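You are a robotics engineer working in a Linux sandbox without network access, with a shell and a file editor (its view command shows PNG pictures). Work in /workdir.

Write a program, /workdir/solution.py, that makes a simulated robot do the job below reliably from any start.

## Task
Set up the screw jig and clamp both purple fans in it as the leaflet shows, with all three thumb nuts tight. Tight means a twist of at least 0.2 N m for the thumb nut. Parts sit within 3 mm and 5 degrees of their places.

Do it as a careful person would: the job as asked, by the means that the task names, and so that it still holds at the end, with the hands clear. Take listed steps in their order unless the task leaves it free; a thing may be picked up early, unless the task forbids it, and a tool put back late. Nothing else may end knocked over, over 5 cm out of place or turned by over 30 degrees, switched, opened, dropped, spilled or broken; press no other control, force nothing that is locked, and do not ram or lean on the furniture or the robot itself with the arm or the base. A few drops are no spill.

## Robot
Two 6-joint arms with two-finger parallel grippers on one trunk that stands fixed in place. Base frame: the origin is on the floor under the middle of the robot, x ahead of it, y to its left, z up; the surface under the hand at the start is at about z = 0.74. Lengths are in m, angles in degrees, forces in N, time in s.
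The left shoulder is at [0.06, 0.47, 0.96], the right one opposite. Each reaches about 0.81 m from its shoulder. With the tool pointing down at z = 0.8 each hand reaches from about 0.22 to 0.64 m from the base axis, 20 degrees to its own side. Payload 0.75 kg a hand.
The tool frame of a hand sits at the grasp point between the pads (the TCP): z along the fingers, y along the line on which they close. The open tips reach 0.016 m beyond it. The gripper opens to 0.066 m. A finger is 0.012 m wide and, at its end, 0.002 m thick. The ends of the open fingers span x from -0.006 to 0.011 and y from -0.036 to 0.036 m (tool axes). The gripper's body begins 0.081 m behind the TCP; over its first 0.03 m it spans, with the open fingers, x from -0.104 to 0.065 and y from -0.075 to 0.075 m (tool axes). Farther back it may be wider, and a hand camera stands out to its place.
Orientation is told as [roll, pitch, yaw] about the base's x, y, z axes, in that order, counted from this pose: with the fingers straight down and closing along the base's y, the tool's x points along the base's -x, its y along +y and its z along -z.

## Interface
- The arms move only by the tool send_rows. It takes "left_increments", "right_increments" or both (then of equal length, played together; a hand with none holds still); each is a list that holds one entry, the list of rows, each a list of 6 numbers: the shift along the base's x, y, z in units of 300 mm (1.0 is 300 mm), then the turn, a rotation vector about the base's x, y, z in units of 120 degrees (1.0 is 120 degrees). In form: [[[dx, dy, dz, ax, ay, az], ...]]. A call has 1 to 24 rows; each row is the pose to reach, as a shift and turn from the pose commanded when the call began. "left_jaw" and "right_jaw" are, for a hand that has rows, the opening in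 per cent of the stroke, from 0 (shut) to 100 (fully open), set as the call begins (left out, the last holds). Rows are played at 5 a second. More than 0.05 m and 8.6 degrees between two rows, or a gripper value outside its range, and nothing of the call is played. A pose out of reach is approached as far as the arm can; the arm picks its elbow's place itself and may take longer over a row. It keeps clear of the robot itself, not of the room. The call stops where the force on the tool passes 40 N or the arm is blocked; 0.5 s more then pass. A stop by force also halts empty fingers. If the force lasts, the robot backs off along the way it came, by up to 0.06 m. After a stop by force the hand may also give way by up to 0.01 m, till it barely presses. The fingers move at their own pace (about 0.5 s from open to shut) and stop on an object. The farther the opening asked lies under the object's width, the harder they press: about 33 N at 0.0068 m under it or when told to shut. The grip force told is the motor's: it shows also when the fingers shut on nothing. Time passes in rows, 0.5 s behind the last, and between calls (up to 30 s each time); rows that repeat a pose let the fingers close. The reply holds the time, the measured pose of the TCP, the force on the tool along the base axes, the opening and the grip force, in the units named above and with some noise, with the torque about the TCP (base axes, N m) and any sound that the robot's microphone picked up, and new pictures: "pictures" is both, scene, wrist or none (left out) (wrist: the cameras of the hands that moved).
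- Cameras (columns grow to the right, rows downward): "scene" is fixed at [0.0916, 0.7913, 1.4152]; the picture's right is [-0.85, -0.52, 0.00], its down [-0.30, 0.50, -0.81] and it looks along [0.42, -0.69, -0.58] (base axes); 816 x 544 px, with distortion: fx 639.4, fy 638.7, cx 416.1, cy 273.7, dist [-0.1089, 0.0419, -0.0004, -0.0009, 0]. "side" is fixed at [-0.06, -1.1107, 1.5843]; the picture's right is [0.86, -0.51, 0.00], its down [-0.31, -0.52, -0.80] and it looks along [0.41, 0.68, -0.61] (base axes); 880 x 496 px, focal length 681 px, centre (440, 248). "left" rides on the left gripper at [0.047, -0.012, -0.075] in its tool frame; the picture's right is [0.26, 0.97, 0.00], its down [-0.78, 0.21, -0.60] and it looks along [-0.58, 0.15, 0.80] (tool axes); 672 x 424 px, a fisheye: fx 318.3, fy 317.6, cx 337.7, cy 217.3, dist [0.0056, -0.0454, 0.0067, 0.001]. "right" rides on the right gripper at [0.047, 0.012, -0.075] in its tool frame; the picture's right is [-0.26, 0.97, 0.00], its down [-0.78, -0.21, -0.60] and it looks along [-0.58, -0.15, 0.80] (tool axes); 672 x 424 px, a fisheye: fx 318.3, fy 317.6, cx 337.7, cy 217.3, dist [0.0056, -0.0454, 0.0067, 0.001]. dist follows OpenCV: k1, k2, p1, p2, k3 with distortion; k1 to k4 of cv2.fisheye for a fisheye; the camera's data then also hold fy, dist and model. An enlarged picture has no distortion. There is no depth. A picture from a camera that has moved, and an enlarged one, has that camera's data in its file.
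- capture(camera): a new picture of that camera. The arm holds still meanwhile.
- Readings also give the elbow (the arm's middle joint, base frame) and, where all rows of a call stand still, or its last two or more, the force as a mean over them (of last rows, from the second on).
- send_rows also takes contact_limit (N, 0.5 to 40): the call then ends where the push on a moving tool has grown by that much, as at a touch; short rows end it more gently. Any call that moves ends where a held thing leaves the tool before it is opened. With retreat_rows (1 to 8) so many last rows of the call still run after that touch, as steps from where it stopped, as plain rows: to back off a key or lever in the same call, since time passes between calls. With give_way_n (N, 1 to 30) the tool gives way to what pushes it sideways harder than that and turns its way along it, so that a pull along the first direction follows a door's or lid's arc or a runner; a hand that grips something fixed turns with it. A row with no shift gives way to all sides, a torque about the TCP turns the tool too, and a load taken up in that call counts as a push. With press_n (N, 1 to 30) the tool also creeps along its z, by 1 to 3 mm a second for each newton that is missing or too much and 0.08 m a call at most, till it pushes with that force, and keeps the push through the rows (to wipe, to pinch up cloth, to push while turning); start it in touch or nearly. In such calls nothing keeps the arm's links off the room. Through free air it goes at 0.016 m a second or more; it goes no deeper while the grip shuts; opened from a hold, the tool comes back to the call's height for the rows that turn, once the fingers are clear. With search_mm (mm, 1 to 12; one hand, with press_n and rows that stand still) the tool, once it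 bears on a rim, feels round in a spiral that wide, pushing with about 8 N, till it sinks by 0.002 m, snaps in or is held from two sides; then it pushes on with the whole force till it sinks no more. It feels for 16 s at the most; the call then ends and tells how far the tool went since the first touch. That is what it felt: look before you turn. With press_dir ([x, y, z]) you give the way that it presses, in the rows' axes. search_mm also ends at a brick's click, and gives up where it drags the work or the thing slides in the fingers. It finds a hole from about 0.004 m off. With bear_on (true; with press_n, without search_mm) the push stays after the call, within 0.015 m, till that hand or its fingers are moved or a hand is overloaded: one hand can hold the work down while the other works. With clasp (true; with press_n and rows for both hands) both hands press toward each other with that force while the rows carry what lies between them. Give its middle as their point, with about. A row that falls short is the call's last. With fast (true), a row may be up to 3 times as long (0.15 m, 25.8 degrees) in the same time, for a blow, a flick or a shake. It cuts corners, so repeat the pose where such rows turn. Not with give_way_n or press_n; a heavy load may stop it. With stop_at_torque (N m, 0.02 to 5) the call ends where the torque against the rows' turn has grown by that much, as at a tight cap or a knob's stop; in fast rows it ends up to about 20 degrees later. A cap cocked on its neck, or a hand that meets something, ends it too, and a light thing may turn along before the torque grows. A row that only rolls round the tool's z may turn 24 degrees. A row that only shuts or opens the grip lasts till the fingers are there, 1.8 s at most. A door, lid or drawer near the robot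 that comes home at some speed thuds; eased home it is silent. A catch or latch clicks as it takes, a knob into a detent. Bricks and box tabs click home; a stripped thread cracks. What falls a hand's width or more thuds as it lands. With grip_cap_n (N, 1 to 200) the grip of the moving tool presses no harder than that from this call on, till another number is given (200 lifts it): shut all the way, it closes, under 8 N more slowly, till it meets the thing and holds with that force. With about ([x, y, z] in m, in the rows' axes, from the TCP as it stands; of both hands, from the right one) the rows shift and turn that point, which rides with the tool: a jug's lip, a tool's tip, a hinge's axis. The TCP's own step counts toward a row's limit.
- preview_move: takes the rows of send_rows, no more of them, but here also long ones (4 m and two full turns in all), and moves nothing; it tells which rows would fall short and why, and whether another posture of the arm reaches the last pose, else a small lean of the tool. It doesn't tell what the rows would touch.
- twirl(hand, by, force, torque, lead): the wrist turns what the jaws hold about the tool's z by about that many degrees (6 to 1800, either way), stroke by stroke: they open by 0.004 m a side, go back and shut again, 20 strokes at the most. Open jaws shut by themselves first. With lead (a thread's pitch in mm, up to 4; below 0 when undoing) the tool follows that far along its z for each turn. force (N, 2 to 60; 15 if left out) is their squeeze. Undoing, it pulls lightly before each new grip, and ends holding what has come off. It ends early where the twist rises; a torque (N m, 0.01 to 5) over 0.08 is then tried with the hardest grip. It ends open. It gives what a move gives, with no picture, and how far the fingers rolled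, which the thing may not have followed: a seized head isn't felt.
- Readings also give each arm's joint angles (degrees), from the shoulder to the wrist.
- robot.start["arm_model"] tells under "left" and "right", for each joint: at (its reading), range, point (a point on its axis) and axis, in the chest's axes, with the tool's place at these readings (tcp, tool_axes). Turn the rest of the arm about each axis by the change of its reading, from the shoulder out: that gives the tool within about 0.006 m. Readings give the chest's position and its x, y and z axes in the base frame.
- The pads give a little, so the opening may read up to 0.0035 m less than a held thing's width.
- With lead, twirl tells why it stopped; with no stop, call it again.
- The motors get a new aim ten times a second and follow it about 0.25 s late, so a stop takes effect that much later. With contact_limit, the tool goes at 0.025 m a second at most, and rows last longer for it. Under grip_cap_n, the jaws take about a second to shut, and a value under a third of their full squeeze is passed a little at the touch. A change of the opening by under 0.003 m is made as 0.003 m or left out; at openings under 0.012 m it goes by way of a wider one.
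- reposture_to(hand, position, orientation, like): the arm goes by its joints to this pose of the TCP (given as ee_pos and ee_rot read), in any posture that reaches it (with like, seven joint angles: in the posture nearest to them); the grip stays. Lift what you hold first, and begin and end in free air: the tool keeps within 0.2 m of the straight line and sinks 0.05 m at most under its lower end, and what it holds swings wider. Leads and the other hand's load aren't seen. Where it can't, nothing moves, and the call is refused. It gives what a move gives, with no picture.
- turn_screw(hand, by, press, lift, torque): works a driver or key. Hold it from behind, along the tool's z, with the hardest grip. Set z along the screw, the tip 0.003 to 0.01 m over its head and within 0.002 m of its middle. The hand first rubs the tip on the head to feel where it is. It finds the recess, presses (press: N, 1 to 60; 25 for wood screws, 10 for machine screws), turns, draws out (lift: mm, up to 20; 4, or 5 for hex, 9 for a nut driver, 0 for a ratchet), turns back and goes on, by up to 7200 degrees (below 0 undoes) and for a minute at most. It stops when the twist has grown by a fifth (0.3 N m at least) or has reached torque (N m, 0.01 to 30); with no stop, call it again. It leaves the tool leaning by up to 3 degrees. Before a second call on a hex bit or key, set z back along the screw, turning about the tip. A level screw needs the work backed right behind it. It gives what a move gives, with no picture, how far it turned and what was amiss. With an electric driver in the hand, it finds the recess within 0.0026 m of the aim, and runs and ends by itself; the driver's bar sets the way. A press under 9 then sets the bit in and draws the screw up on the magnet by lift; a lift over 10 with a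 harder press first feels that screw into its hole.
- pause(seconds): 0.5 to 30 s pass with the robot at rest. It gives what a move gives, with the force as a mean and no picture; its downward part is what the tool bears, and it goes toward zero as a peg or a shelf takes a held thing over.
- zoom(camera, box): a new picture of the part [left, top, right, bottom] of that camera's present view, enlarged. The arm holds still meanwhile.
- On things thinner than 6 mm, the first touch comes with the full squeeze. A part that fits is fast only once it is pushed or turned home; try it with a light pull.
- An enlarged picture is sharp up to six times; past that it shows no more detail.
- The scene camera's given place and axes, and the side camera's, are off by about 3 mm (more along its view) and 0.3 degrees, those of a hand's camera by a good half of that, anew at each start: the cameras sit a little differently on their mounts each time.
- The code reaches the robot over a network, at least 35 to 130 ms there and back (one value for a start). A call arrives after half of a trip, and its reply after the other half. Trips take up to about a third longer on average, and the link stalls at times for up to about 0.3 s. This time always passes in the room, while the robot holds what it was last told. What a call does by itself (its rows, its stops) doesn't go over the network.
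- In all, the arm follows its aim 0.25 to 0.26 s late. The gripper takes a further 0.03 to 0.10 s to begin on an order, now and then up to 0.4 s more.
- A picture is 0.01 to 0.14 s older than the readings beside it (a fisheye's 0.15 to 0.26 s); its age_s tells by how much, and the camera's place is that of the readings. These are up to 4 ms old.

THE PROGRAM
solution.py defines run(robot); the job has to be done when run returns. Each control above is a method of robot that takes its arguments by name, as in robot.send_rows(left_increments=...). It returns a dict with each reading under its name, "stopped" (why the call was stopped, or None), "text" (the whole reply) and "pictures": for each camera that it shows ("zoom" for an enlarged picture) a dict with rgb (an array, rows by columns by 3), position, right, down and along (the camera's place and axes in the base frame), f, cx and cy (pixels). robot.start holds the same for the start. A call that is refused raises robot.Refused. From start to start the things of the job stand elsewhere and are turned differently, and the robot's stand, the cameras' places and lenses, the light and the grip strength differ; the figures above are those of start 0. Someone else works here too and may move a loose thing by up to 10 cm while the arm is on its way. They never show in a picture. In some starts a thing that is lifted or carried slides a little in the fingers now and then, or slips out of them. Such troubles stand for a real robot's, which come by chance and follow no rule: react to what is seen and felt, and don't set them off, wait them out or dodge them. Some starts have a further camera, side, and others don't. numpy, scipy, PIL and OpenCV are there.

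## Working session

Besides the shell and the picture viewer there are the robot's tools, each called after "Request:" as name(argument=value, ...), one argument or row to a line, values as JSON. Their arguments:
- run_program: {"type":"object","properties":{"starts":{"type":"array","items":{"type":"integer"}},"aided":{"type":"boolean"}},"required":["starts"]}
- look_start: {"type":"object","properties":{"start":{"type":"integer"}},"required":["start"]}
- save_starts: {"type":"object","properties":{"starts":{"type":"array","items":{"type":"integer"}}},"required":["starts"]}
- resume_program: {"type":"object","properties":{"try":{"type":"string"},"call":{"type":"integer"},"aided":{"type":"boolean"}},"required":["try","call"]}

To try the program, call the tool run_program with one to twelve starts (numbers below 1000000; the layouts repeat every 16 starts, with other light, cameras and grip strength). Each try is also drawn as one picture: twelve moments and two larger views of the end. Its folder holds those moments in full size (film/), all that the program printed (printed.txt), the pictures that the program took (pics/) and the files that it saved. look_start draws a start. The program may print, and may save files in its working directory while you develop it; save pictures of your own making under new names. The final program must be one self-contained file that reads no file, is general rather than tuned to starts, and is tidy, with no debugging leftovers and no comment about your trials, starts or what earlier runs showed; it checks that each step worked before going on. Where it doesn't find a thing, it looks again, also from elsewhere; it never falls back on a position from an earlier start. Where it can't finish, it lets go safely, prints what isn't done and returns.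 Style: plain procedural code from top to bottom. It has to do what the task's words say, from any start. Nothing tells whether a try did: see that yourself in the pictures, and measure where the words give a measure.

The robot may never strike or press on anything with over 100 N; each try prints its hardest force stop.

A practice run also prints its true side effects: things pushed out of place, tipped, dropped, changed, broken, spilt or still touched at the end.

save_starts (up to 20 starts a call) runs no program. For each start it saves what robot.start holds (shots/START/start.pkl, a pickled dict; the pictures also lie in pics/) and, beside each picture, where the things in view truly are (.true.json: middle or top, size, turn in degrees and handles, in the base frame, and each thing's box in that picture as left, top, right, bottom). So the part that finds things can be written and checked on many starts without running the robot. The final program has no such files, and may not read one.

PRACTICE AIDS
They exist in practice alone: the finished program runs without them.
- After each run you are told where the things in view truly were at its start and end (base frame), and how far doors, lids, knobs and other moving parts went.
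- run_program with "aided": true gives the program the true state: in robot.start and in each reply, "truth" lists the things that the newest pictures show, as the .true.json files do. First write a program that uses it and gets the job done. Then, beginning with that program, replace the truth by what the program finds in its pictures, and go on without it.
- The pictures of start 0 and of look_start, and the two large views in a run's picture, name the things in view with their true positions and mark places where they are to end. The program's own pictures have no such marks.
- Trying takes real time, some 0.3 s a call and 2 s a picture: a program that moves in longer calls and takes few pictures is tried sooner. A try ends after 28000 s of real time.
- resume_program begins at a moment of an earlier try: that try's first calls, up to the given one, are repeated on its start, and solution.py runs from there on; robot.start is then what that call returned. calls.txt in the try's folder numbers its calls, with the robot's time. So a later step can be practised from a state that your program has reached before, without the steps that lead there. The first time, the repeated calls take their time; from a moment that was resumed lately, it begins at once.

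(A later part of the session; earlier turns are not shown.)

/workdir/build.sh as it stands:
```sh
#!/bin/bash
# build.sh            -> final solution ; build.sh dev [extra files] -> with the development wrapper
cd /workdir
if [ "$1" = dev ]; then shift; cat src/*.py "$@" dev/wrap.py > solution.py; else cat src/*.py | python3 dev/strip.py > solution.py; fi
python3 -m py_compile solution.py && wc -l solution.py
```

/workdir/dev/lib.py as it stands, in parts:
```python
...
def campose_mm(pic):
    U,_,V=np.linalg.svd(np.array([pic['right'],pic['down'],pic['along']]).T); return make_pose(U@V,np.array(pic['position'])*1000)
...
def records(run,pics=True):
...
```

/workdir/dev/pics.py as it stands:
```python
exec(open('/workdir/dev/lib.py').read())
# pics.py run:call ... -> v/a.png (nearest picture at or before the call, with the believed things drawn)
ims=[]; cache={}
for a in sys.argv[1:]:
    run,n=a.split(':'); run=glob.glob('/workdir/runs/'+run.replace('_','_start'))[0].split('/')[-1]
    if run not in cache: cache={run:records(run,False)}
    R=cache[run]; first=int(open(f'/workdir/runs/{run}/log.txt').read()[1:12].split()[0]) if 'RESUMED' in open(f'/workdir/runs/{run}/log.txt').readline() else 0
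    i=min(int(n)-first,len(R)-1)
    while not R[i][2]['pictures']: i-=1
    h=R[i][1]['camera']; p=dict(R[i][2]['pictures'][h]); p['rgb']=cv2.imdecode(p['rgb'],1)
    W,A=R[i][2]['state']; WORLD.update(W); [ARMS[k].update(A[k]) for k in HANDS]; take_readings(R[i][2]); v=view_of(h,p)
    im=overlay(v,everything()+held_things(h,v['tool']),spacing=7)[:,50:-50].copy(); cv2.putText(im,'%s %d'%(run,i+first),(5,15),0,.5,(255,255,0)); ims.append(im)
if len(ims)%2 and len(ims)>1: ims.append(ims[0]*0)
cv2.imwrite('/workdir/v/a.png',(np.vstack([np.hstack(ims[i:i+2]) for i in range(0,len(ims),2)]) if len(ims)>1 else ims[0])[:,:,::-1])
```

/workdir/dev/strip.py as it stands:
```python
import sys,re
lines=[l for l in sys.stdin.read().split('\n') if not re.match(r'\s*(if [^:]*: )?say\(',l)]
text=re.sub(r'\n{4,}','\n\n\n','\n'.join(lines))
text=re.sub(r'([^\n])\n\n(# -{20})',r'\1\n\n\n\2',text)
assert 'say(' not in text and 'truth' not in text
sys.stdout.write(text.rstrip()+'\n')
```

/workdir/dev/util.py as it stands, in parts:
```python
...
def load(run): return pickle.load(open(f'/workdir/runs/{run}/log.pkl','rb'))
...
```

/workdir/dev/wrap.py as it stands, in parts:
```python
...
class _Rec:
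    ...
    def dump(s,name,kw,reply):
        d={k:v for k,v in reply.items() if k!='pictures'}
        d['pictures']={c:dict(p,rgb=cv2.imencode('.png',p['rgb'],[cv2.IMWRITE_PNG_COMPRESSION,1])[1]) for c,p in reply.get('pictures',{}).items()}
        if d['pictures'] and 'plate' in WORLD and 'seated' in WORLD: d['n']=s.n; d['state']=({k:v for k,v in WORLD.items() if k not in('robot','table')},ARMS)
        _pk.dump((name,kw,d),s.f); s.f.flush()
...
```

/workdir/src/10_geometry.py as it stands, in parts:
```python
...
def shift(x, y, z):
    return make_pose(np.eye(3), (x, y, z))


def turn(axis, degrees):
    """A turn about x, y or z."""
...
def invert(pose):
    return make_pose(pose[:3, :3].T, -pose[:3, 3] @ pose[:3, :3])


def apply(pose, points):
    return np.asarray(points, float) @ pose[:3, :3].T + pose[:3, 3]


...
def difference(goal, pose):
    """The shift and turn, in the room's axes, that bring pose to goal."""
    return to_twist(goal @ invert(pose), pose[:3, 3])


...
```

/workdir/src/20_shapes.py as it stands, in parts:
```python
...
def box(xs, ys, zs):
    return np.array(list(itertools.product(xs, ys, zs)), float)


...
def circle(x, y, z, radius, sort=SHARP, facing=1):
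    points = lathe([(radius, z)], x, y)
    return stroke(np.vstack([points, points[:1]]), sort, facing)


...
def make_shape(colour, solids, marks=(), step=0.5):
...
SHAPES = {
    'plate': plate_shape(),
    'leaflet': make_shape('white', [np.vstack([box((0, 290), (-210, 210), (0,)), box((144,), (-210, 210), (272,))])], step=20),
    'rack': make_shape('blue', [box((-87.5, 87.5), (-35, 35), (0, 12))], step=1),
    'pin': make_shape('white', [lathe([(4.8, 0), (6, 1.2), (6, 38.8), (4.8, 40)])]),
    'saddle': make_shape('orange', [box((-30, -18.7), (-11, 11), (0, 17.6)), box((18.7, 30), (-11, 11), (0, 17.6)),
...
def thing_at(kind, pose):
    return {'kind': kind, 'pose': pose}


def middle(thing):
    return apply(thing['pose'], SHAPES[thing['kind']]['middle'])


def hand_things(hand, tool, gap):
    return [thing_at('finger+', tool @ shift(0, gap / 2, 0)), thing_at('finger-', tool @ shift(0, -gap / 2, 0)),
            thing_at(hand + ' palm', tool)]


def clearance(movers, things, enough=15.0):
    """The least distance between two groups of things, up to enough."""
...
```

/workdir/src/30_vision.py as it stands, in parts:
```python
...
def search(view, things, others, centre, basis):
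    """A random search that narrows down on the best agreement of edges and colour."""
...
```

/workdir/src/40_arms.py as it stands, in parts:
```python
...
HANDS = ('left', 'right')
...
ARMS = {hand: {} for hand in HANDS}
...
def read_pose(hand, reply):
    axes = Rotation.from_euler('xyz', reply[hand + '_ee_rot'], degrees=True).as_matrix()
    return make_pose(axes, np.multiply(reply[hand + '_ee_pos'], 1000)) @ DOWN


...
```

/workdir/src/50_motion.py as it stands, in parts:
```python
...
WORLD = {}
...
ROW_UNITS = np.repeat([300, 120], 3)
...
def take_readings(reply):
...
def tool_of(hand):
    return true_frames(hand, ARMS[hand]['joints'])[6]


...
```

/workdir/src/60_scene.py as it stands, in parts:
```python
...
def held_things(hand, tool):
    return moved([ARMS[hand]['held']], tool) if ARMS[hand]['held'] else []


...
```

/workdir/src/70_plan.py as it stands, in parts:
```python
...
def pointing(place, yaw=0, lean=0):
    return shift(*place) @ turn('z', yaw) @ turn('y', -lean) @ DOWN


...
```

View /workdir/v/a.png

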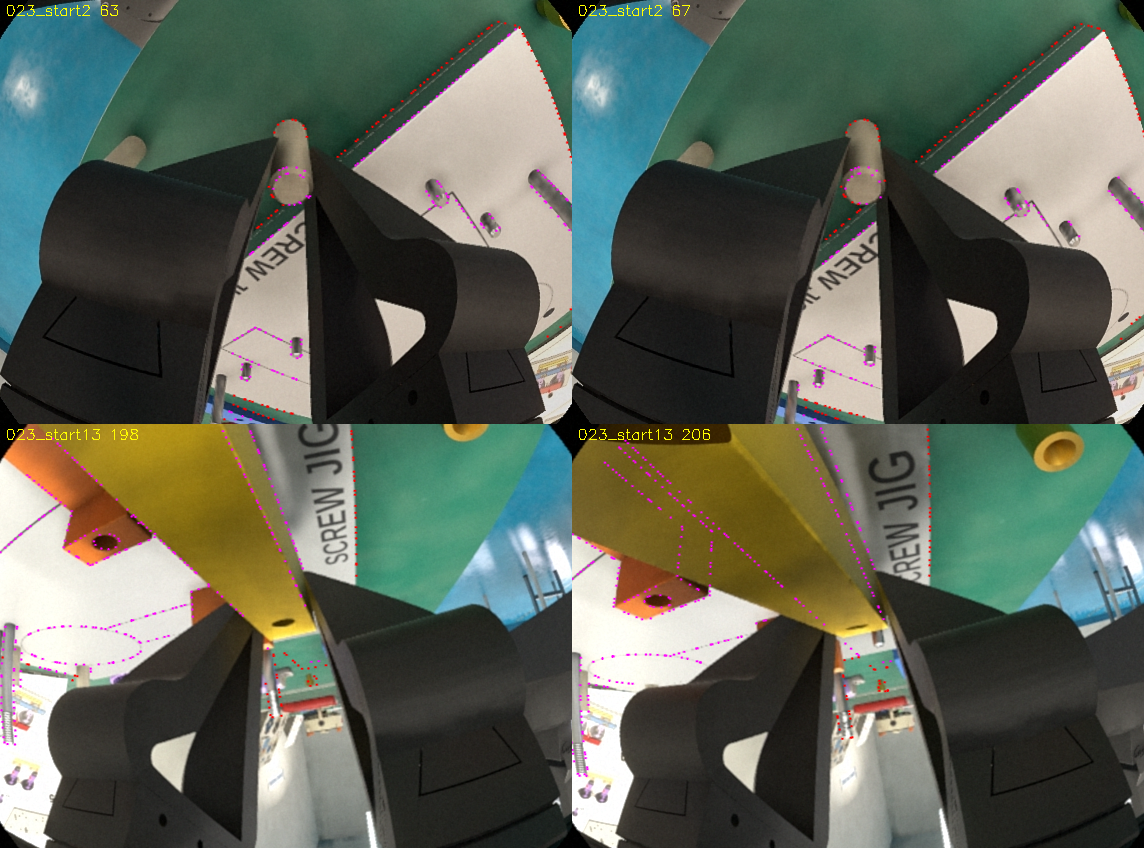

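```bash
cd /workdir && sed -n '/^\[67 145\]   home/,/^\[80 .*MARK/p' runs/023_start2/log.txt | grep -v "way\|lock" | cut -c1-130 | sed 's/  */ /g' | head -10; echo; sed -n '/^\[173 .*MARK/,/^\[296 .*MARK/p' runs/023_start13/log.txt | grep -E "plan|STOP|locate|grip|held|slide|home|near|notic" | cut -c1-150| sed 's/  */ /g' | awk 'NR<22 || NR>50' | head -34; python3 - <<'EOF'
exec(open('/workdir/dev/lib.py').read())
R=records('023_start2',False)
for i in range(64,73):
    n,kw,d=R[i]; print(i,n,[k for k in kw if 'jaw' in k],d['left_grip_width'],d['left_ee_pos'],d['left_ft_force'],[ (t['centre'],t['tilt']) for t in d.get('truth',[]) if 'pin' in t['name'] and abs(t['centre'][0]-.34)<.025 and abs(t['centre'][1]-.05)<.04])
R=records('023_start13',False)
for i in range(173,260):
    t=[ (t['centre'],t['yaw'],t['tilt']) for t in R[i][2].get('truth',[]) if 'tail' in t['name']]
    if t and R[i][2]['pictures']: print(i,*t[0],end=' | ')
EOF
```

```text
[67 145] home True [ 0.1 0.3 -0.2 0.1 -0.1 0. ] 0.32
[71 149] locate 0.89 92 0.17 1.0 [-0.5 -0.2 0.3 0. 0.1 0. ]
[71 149] identify pin 1.19 [430. 114.8 792.6] [-1. 0. 0.] None
[71 149] seeking pin [350. 40. 740.] 0
[74 154] refit bush [304.8 122.9 749.8] [305.5 122.3 749.8] 0.43 1.0
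[74 154] identify pin 1.15 [ 423.1 -103.6 802. ] [0. 0. 1.] None
[74 154] identify pin 1.1 [552. 310.7 784.8] [-1. -0. 0.1] True
[74 154] seeking pin [413.6 418.5 740. ] 0
[77 163] identify pin 1.22 [413.7 418.9 760. ] [0. 0. 1.] None
[77 163] noticed pin [413.7 418.9 760. ] [0. 0. 1.]

[176 276] noticed tail stop [ 520. -236.6 749.8] [0. 0. 1.]
[176 276] plan right 3.36 True [ -1.1 0. 21.6 0. -30. 0. ] [ 520. -236.6 740. ] [390. 109.5 758. ] False
[179 282] locate 0.58 166 1.12 0.63 [ 0.1 -12.3 1.6 0.1 -0.3 0.3]
[184 290] gripped 15.4 [-0.1 -0.1 1.3 0.1 -0.1 -0.2]
[186 291] held 0.86 241 [ 2.2 -0.3 -2.5 -0.2 1.2 0.8]
[189 298] held 0.8 220 [ 0.1 0.1 0.5 -0.6 -0.4 -0. ]
[190 299] near [ 0.2 -0.4 -14.6 0. -0.8 0. ]
[191 301] slide 0 [-0.5 -1. -7.4 -0.1 -0.5 0.3] [ 0. -0.4 4.4]
[192 302] slide 0 [ 0.1 -1. -3.7 -0.2 -0.1 -0.3] [2.5 2.2 4.2]
[193 303] slide 0 [ 0.6 -0.5 -1. -0.2 -0. -0.5] [0. 2.7 4.7]
[195 304] held 0.86 234 [ 2.7 -0.1 -3.1 0.2 8.5 -0.3]
[195 304] home False [ 0.4 3.1 -1.6 8.1 0.7 -0.6] 14.32
[198 307] held 0.84 228 [-0.2 -0.1 -0.2 0.9 0.2 -0.5]
[199 308] near [ -2.9 1.2 -18.7 0.1 0.2 -0.2]
[200 309] near [ -1.9 0.4 -19.3 -0. 0.2 -0.3]
[201 310] near [ -0.8 1. -11.7 0.2 -0.1 -0.4]
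[202 311] slide 0 [-1.2 0.7 -9.8 0. -0.2 -0.1] [-1.2 -1. 4.6]
[203 313] slide 0 [-1.4 0.3 -7.5 -0.2 -0.1 0. ] [1.9 1.4 4.7]
[204 317] slide 1 [ 1.6 -0.7 -0.7 -0.1 -0. -0.1] [-4.1 -4.4 4.3]
[206 318] held 0.76 213 [ 5.8 0.1 -7.9 -1.4 8.2 -0.1]
[206 318] home False [ 1.2 8.8 -3.2 8.1 -0.7 -1.1] 15.93
[242 382] slide 2 [-0.5 -0.6 -6.7 -1.6 0.6 -0.2] [-2.5 -0.1 8.6]
[243 386] slide 3 [-2.4 -0.4 -6.1 -1.4 -0.3 0.7] [-1.8 -4.4 9.9]
[244 390] slide 4 [-1.6 0.3 -6.7 -1.7 -0.3 0.4] [-2.1 -4.9 13.1]
[246 391] held 0.72 224 [-3.3 -0.1 4.3 0.6 4.6 -1.1]
[246 391] home False [-2. -5.1 -8.2 2.7 0.7 0.7] 12.67
[249 394] held 0.66 133 [-3.9 -2.3 0.6 2.3 -2.5 -3. ]
[252 400] held 0.89 148 [ 4.5 1.3 -1.5 -0.6 2.2 -1.1]
[253 404] near [-0.4 -0.4 -2.7 -0.4 -0.2 0.3]
[254 405] slide 0 [ 0.7 0.8 4.9 0. -0.3 0.3] [-0.6 -2.1 0.9]
[256 406] held 0.84 142 [ 0.2 0.2 -0.3 -0.1 0.1 -0.1]
[256 406] home False [ 1. 0.8 5.2 -0.1 -0.3 0.2] 5.31
[260 410] locate 0.1 43 0.04 0.2 [ 6.6 9.4 1.3 -0.1 0. 3.5]
[263 418] noticed bush [330.6 72.5 749.8] [0. 0. 1.]
64 send_rows [] 0.0106 [0.3484, 0.0433, 0.7817] [0.9, -0.9, 2.6] [([0.348, 0.047, 0.764], 0)]
65 send_rows [] 0.0106 [0.348, 0.0435, 0.7778] [0.7, -0.4, 11.6] [([0.347, 0.047, 0.76], 0)]
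66 send_rows [] 0.0106 [0.348, 0.0435, 0.7779] [2.1, -2.6, 7.7] [([0.347, 0.047, 0.76], 0)]Traceback (most recent call last):
  File "<stdin>", line 4, in <module>
KeyError: 'left_grip_width'
```

```bash
cd /workdir && python3 - <<'EOF'
exec(open('/workdir/dev/lib.py').read())
R=records('023_start13',False)
P=shift(495,100,758)@turn('z',-90)
for i in (179,186,189,195,198,206,209,249,252,256,260):
    t=[t for t in R[i][2].get('truth',[]) if 'tail' in t['name']]
    W,A=R[i][2]['state']; WORLD.update(W); [ARMS[k].update(A[k]) for k in HANDS]; take_readings(R[i][2])
    m=middle(held_things('right',tool_of('right'))[0]) if ARMS['right']['held'] else middle([x for x in WORLD['loose'] if x['kind']=='tail stop'][0])
    print(i,apply(P@invert(WORLD['plate']),m).round(1),[(x['centre'],x['yaw'],x['tilt']) for x in t])
W=pickle.load(open(sorted(glob.glob('runs/023_start13/snap*'))[0],'rb'))[0]; T=W['table']; print('table from x',[int(120+5*np.argmax(T[(y+720)//5])) for y in range(-500,501,100)])
EOF
python3 dev/pics.py 023_13:179 023_13:189 023_13:256 023_13:260
```

```text
179 [ 513.9 -251.3  749.8] [([0.435, -0.257, 0.75], -4.0, 0)]
186 [ 512.  -265.1  767.4] [([0.433, -0.259, 0.768], -5.0, 1)]
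189 [395.8  99.6 788. ] [([0.396, 0.022, 0.788], 91.0, 1)]
195 [397.9 100.7 768.2] [([0.398, 0.024, 0.78], 91.0, 8)]
198 [399.9  98.7 783.4] [([0.4, 0.024, 0.784], 90.0, 1)]
206 [397.  100.8 768.6] [([0.398, 0.027, 0.781], 91.0, 8)]
209 [399.3  97.6 786.3] [([0.399, 0.032, 0.787], 90.0, 0)]
249 [399.3 105.4 796.4] [([0.399, 0.035, 0.8], 90.0, 3)]
252 [323.7 -25.2 839.1] [([0.308, -0.051, 0.904], 65.0, 68)]
256 [322.3 -27.  820.7] [([0.308, -0.051, 0.884], 62.0, 66)]
260 [323.  -26.4 826.1] [([0.193, -0.183, 0.044], -76.0, 154)]
table from x [300, 295, 290, 285, 285, 275, 270, 270, 265, 260, 255]
```

View /workdir/v/a.png

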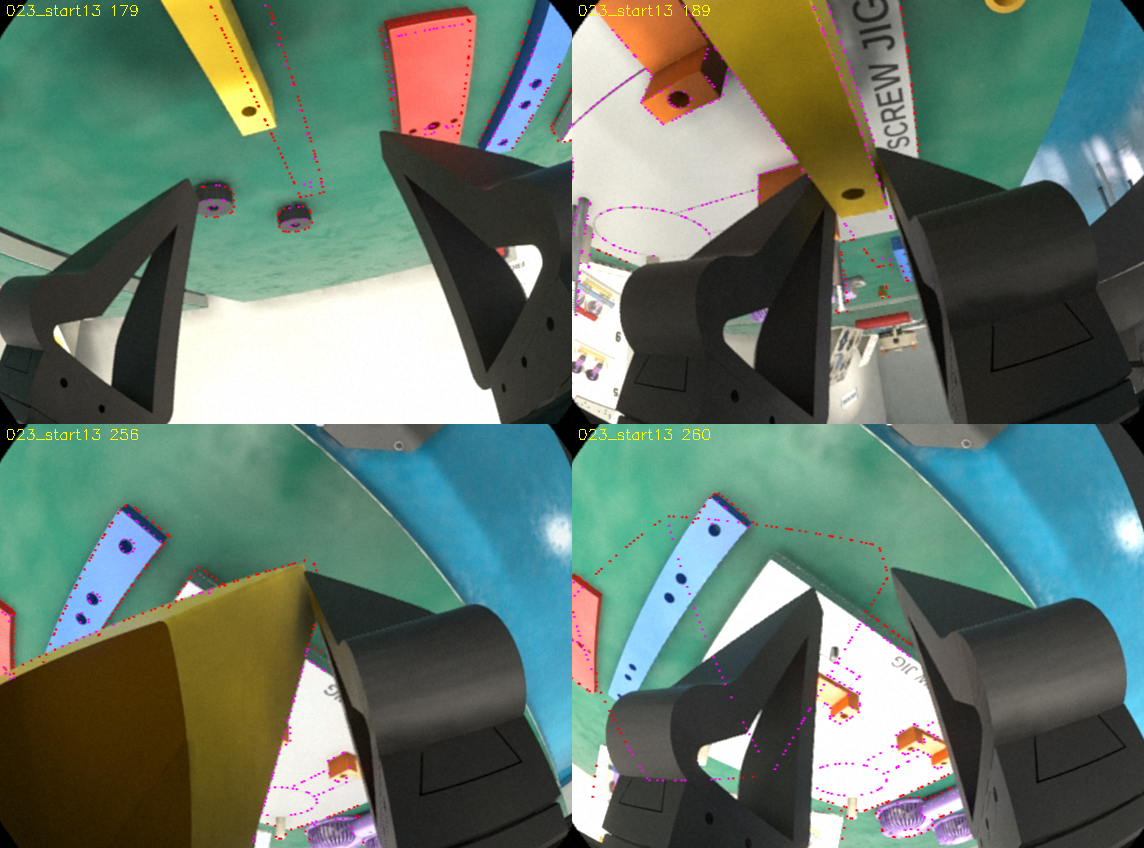

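```bash
cd /workdir
sed -n '/^\[160 .*MARK/,/^\[169 .*MARK/p' runs/023_start10/log.txt | grep -E "settle" | cut -c1-100; ls shots/10/pics; python3 - <<'EOF'
exec(open('/workdir/dev/lib.py').read())
R=records('023_start10',False); print([l for l in R[165][2]['text'].split('\n') if not l.startswith(('left','right','chest','clock','truth'))][0][:400])
st=pickle.load(open('shots/10/start.pkl','rb')); ims=[]
for c in ('scene','side'):
    if c not in st['pictures']: continue
    p=st['pictures'][c]; im=p['rgb'].copy(); P=campose_mm(p); K=np.array([[p['f'],0,p['cx']],[0,p.get('fy',p['f']),p['cy']],[0,0,1]]); I=invert(P)
    pr=lambda X:cv2.projectPoints(np.array(X,float),cv2.Rodrigues(I[:3,:3])[0],I[:3,3],K,np.array(p.get('dist',[0]*5),float))[0][:,0]
    for x in (100,150,200):
        for y in range(-700,701,100):
            u=pr([[x,y,833]])[0]; cv2.circle(im,tuple(u.astype(int).tolist()),2,{100:(255,0,0),150:(255,255,0),200:(0,255,255)}[x],-1)
    ims.append(im[:496,:700])
cv2.imwrite('v/a.png',np.hstack(ims)[:,:,::-1])
EOF
```

```text
[165 301]   settle [  0.4  -0.5 -33.6   6.4   2.4  -0.7]
[166 302]   settle [  1.5  -0.3 -33.2   4.6   1.9  -0.7]
[167 304]   settle [  0.1   1.3 -32.1   3.4   1.5  -0.3]
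[168 305]   settle [  0.8   0.8 -31.1   2.5   0.6   0. ]
000_left.json
000_left.png
000_left.true.json
000_right.json
000_right.png
000_right.true.json
000_scene.json
000_scene.png
000_scene.true.json
000_side.json
000_side.png
000_side.true.jsonTraceback (most recent call last):
  File "<stdin>", line 2, in <module>
IndexError: list index out of range
```

View /workdir/v/a.png

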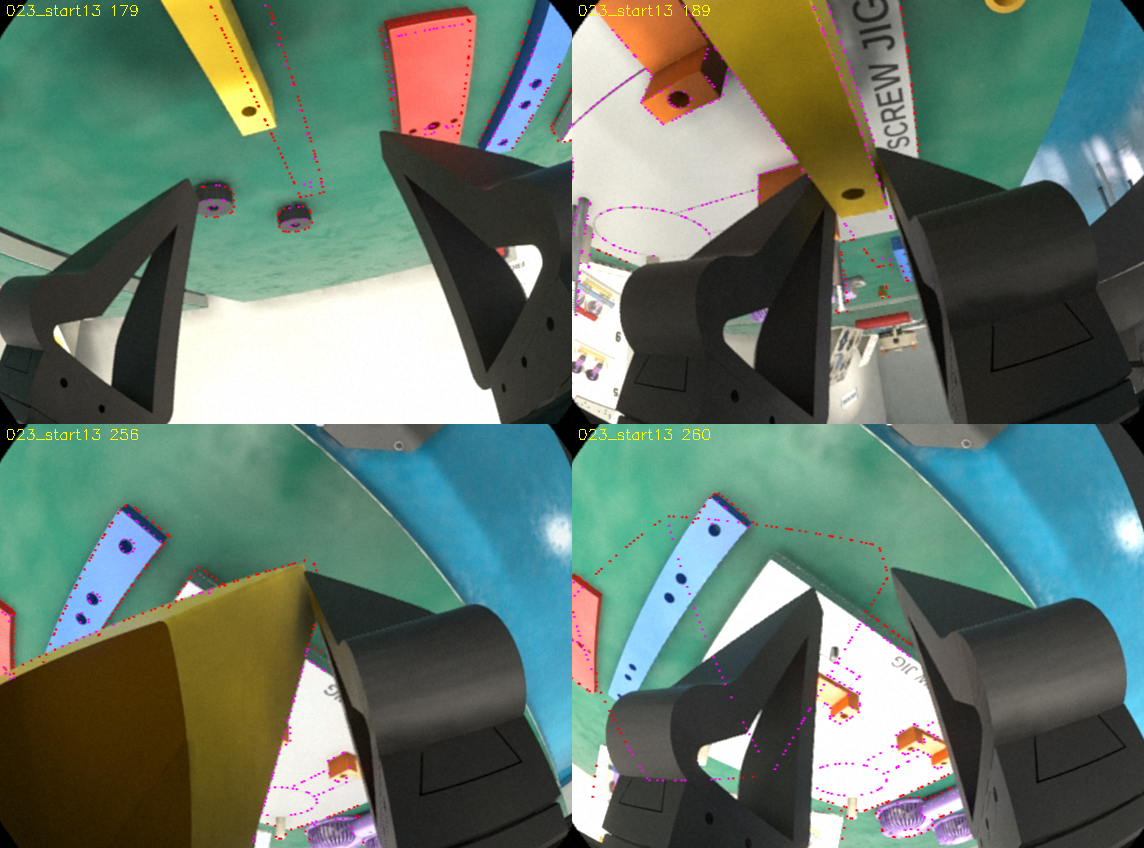

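```bash
cd /workdir && python3 - <<'EOF'
exec(open('/workdir/dev/lib.py').read())
R=records('023_start10',False); print(R[165][2]['left_ft_force'],R[168][2]['left_ft_force'],R[168][2]['left_ee_pos'],R[168][2]['left_ee_rot'],R[168][2]['left_joint angles'])
st=pickle.load(open('shots/10/start.pkl','rb')); ims=[]
for c in ('scene','side'):
    if c not in st['pictures']: continue
    p=st['pictures'][c]; im=p['rgb'].copy(); P=campose_mm(p); K=np.array([[p['f'],0,p['cx']],[0,p.get('fy',p['f']),p['cy']],[0,0,1]]); I=invert(P)
    pr=lambda X:cv2.projectPoints(np.array(X,float),cv2.Rodrigues(I[:3,:3])[0],I[:3,3],K,np.array(p.get('dist',[0]*5),float))[0][:,0]
    for x in (100,150,200):
        for y in range(-700,701,100):
            u=pr([[x,y,833]])[0]; cv2.circle(im,tuple(u.astype(int).tolist()),2,{100:(255,0,0),150:(255,255,0),200:(0,255,255)}[x],-1)
    ims.append(im[:496,-600:] if c=='scene' else im[:496,:600])
cv2.imwrite('v/a.png',np.hstack(ims)[:,:,::-1])
EOF
```

```text
[-1.2, 3.4, 1.3] [-1.8, 3.0, 1.3] [0.1985, 0.2307, 0.8314] [1.1, -2.4, -65.4] [60.6, 2.2, 0.0, 136.8, -1.5, 38.6, -3.7]
```

View /workdir/v/a.png

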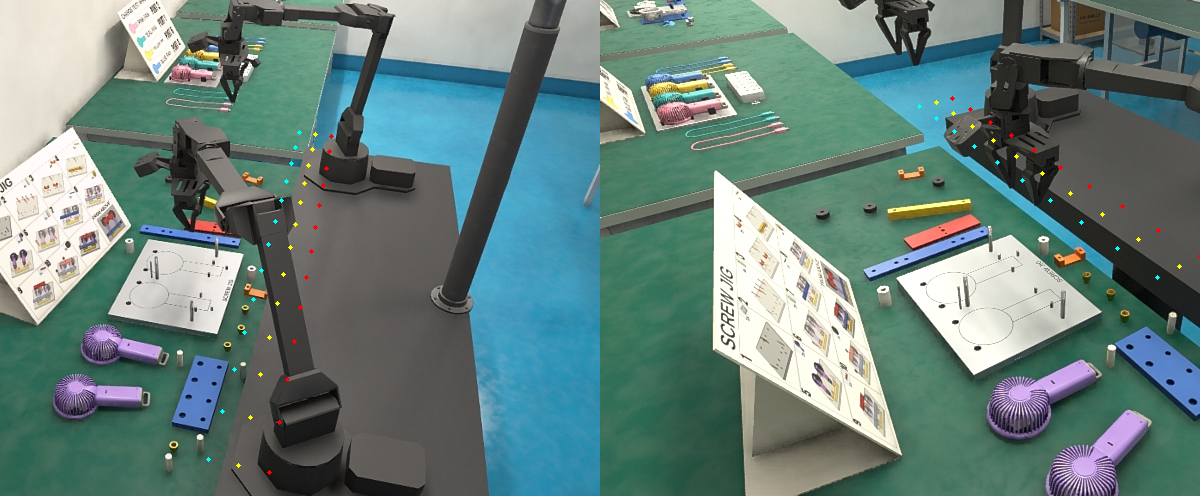

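```bash
cd /workdir && cat > dev/x8.py <<'EOF'

def do_job():
    import re,pickle
    out=[]; now=read_pose('left',WORLD['robot'].start); first=True
    for y,yaw,lean in [(235,0,0),(235,-45,0),(235,-90,0),(235,-180,0),(235,0,-20),(235,0,-40),(235,0,20),(235,-180,20),(235,-90,20),(470,0,0),(470,0,-20),(470,0,20),(470,90,0),(50,0,0),(50,-90,0),(50,-60,30)]:
        res=[]
        for x in (180,200,220,240,260,280):
            zs=[960,900]+list(range(870,750,-6))
            rows=[(difference(pointing((x,y,z),yaw,lean),now)/ROW_UNITS).tolist() for z in zs]
            try: t=WORLD['robot'].preview_move(left_increments=[rows])['text']
            except Exception as e: t='REF '+str(e)
            out.append((x,y,yaw,lean,zs,t))
    pickle.dump(out,open('prev.pkl','wb'))
    return 'probe'
EOF
./build.sh dev dev/x8.py
```

```text
2067 solution.py
```

Request:
run_program(
  starts=[10],
  aided=true,
)

```text
start 10: the program ran to its end; ended at 7 s after 96 calls; force stops 0; side effects: none; picture: runs/024_start10/film.png
truly, at the start (base frame, m): jig plate middle [0.395, 0.0, 0.781], turned -90.0 degrees; locating pin middle [0.327, 0.235, 0.76], turned -138.0 degrees; guide bush middle [0.281, 0.439, 0.75], turned -45.0 degrees; locating pin middle [0.196, 0.235, 0.76], turned 51.0 degrees; guide bush middle [0.242, 0.171, 0.75], turned -139.0 degrees; locating pin middle [0.236, 0.424, 0.76], turned 8.0 degrees; guide bush middle [0.224, 0.114, 0.75], turned 106.0 degrees; locating pin middle [0.279, 0.477, 0.76], turned -147.0 degrees; guide bush middle [0.228, 0.05, 0.75], turned 174.0 degrees; handle saddle middle [0.212, -0.022, 0.749], turned 175.0 degrees; purple hand fan middle [0.448, 0.234, 0.761], turned -90.0 degrees; spacer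 sleeve middle [0.238, -0.075, 0.756], turned 26.0 degrees; handle saddle middle [0.318, -0.525, 0.749], turned -17.0 degrees; purple hand fan middle [0.448, 0.366, 0.761], turned -75.0 degrees; spacer sleeve middle [0.558, -0.108, 0.756], turned -147.0 degrees; tail stop middle [0.357, -0.342, 0.75], turned -21.0 degrees
truly, at the end (base frame, m): jig plate middle [0.395, 0.0, 0.781], turned -90.0 degrees; locating pin middle [0.327, 0.235, 0.76], turned -138.0 degrees; guide bush middle [0.281, 0.439, 0.75], turned -45.0 degrees; locating pin middle [0.196, 0.235, 0.76], turned 51.0 degrees; guide bush middle [0.242, 0.171, 0.75], turned -139.0 degrees; locating pin middle [0.236, 0.424, 0.76], turned 8.0 degrees; guide bush middle [0.224, 0.114, 0.75], turned 106.0 degrees; locating pin middle [0.279, 0.477, 0.76], turned -147.0 degrees; guide bush middle [0.228, 0.05, 0.75], turned 174.0 degrees; handle saddle middle [0.212, -0.022, 0.749], turned 175.0 degrees; purple hand fan middle [0.448, 0.234, 0.761], turned -90.0 degrees; spacer sleeve middle [0.238, -0.075, 0.756], turned 26.0 degrees; handle saddle middle [0.318, -0.525, 0.749], turned -17.0 degrees; purple hand fan middle [0.448, 0.366, 0.761], turned -75.0 degrees; spacer sleeve middle [0.558, -0.108, 0.756], turned -147.0 degrees; tail stop middle [0.357, -0.342, 0.75], turned -21.0 degrees
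KeyError('plate')
```

```bash
cd /workdir && python3 - <<'EOF'
import pickle
o=pickle.load(open('runs/024_start10/prev.pkl','rb'))
print(o[1][5][:500]); print(o[5][5][:200])
EOF
```

```text
left hand would fall short: row 18, 19, 20, 21, 22 (row 18: the arm would meet the robot's body; short by 0.004 m and 0.0 degrees; no clear posture reaches the last pose from here; it does with the tool turned by [-11.0, 11.0, 0.0] degrees about the base axes)
every row is in reach
```

```bash
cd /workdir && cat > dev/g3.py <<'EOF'
exec(open('/workdir/dev/lib.py').read())
import re
o=pickle.load(open('runs/024_start10/prev.pkl','rb')); D=[]; last=None
for x,y,yaw,lean,zs,t in o:
    m=re.search(r"\(row (\d+): ([^;]*)",t); z=zs[int(m[1])-1] if m else 0
    if (y,yaw,lean)!=last: print('\n',(y,yaw,lean),end=' '); last=(y,yaw,lean)
    print(z,'' if not m or 'body' in m[2] else '?',end='')
    if not m or 'body' in m[2]: D.append((x,y,yaw,lean,z))
print()
for X,Z in itertools.product((150,160,170,180),(815,833,850)):
    SHAPES['stand']=make_shape('black',[box((X-150,X),(-600,600),(Z-80,Z))],step=50); s=[thing_at('stand',np.eye(4))]
    c=lambda x,y,yaw,lean,z:clearance(hand_things('left',pointing((x,y,z),yaw,lean),66),s,60)
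    b=[c(*d) for d in D if d[4]]; f=[c(*d[:4],756) for d in D if not d[4]]
    print(X,Z,'blocked at clearance %.0f..%.0f'%(min(b),max(b)),'free from %.0f'%min(f))
EOF
python3 dev/g3.py
```

```text
 (235, 0, 0) 834 780 0 0 0 0 
 (235, -45, 0) 834 834 804 0 0 0 
 (235, -90, 0) 834 834 810 0 0 0 
 (235, -180, 0) 834 774 0 0 0 0 
 (235, 0, -20) 834 0 0 0 0 0 
 (235, 0, -40) 834 0 0 0 0 0 
 (235, 0, 20) 834 804 780 774 768 0 
 (235, -180, 20) 960 ?960 ?960 ?960 ?960 ?960 ?
 (235, -90, 20) 834 834 816 756 0 0 
 (470, 0, 0) 864 816 792 0 0 0 
 (470, 0, -20) 870 0 0 0 0 0 
 (470, 0, 20) 870 870 846 828 780 ?780 ?
 (470, 90, 0) 900 870 840 798 0 0 
 (50, 0, 0) 834 780 0 0 0 0 
 (50, -90, 0) 834 834 810 0 0 0 
 (50, -60, 30) 834 834 822 798 762 0 
150 815 blocked at clearance 1..60 free from 14
150 833 blocked at clearance -8..52 free from 4
150 850 blocked at clearance -19..34 free from 2
160 815 blocked at clearance 1..60 free from 14
160 833 blocked at clearance -15..52 free from -4
160 850 blocked at clearance -24..34 free from -6
170 815 blocked at clearance 1..60 free from 7
170 833 blocked at clearance -17..52 free from -4
170 850 blocked at clearance -27..34 free from -16
180 815 blocked at clearance -3..60 free from -3
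180 833 blocked at clearance -17..52 free from -4
180 850 blocked at clearance -33..34 free from -21
```

```bash
cd /workdir && wc -l src/*.py && cat build.sh
```

```text
   80 src/10_geometry.py
  202 src/20_shapes.py
  228 src/30_vision.py
  143 src/40_arms.py
  141 src/50_motion.py
  282 src/60_scene.py
  271 src/70_plan.py
   91 src/75_travel.py
   56 src/80_survey.py
   69 src/82_tracking.py
  280 src/85_handling.py
   88 src/90_nuts.py
   72 src/95_run.py
 2003 total
#!/bin/bash
# build.sh            -> final solution ; build.sh dev [extra files] -> with the development wrapper
cd /workdir
if [ "$1" = dev ]; then shift; cat src/*.py "$@" dev/wrap.py > solution.py; else cat src/*.py | python3 dev/strip.py > solution.py; fi
python3 -m py_compile solution.py && wc -l solution.py
```

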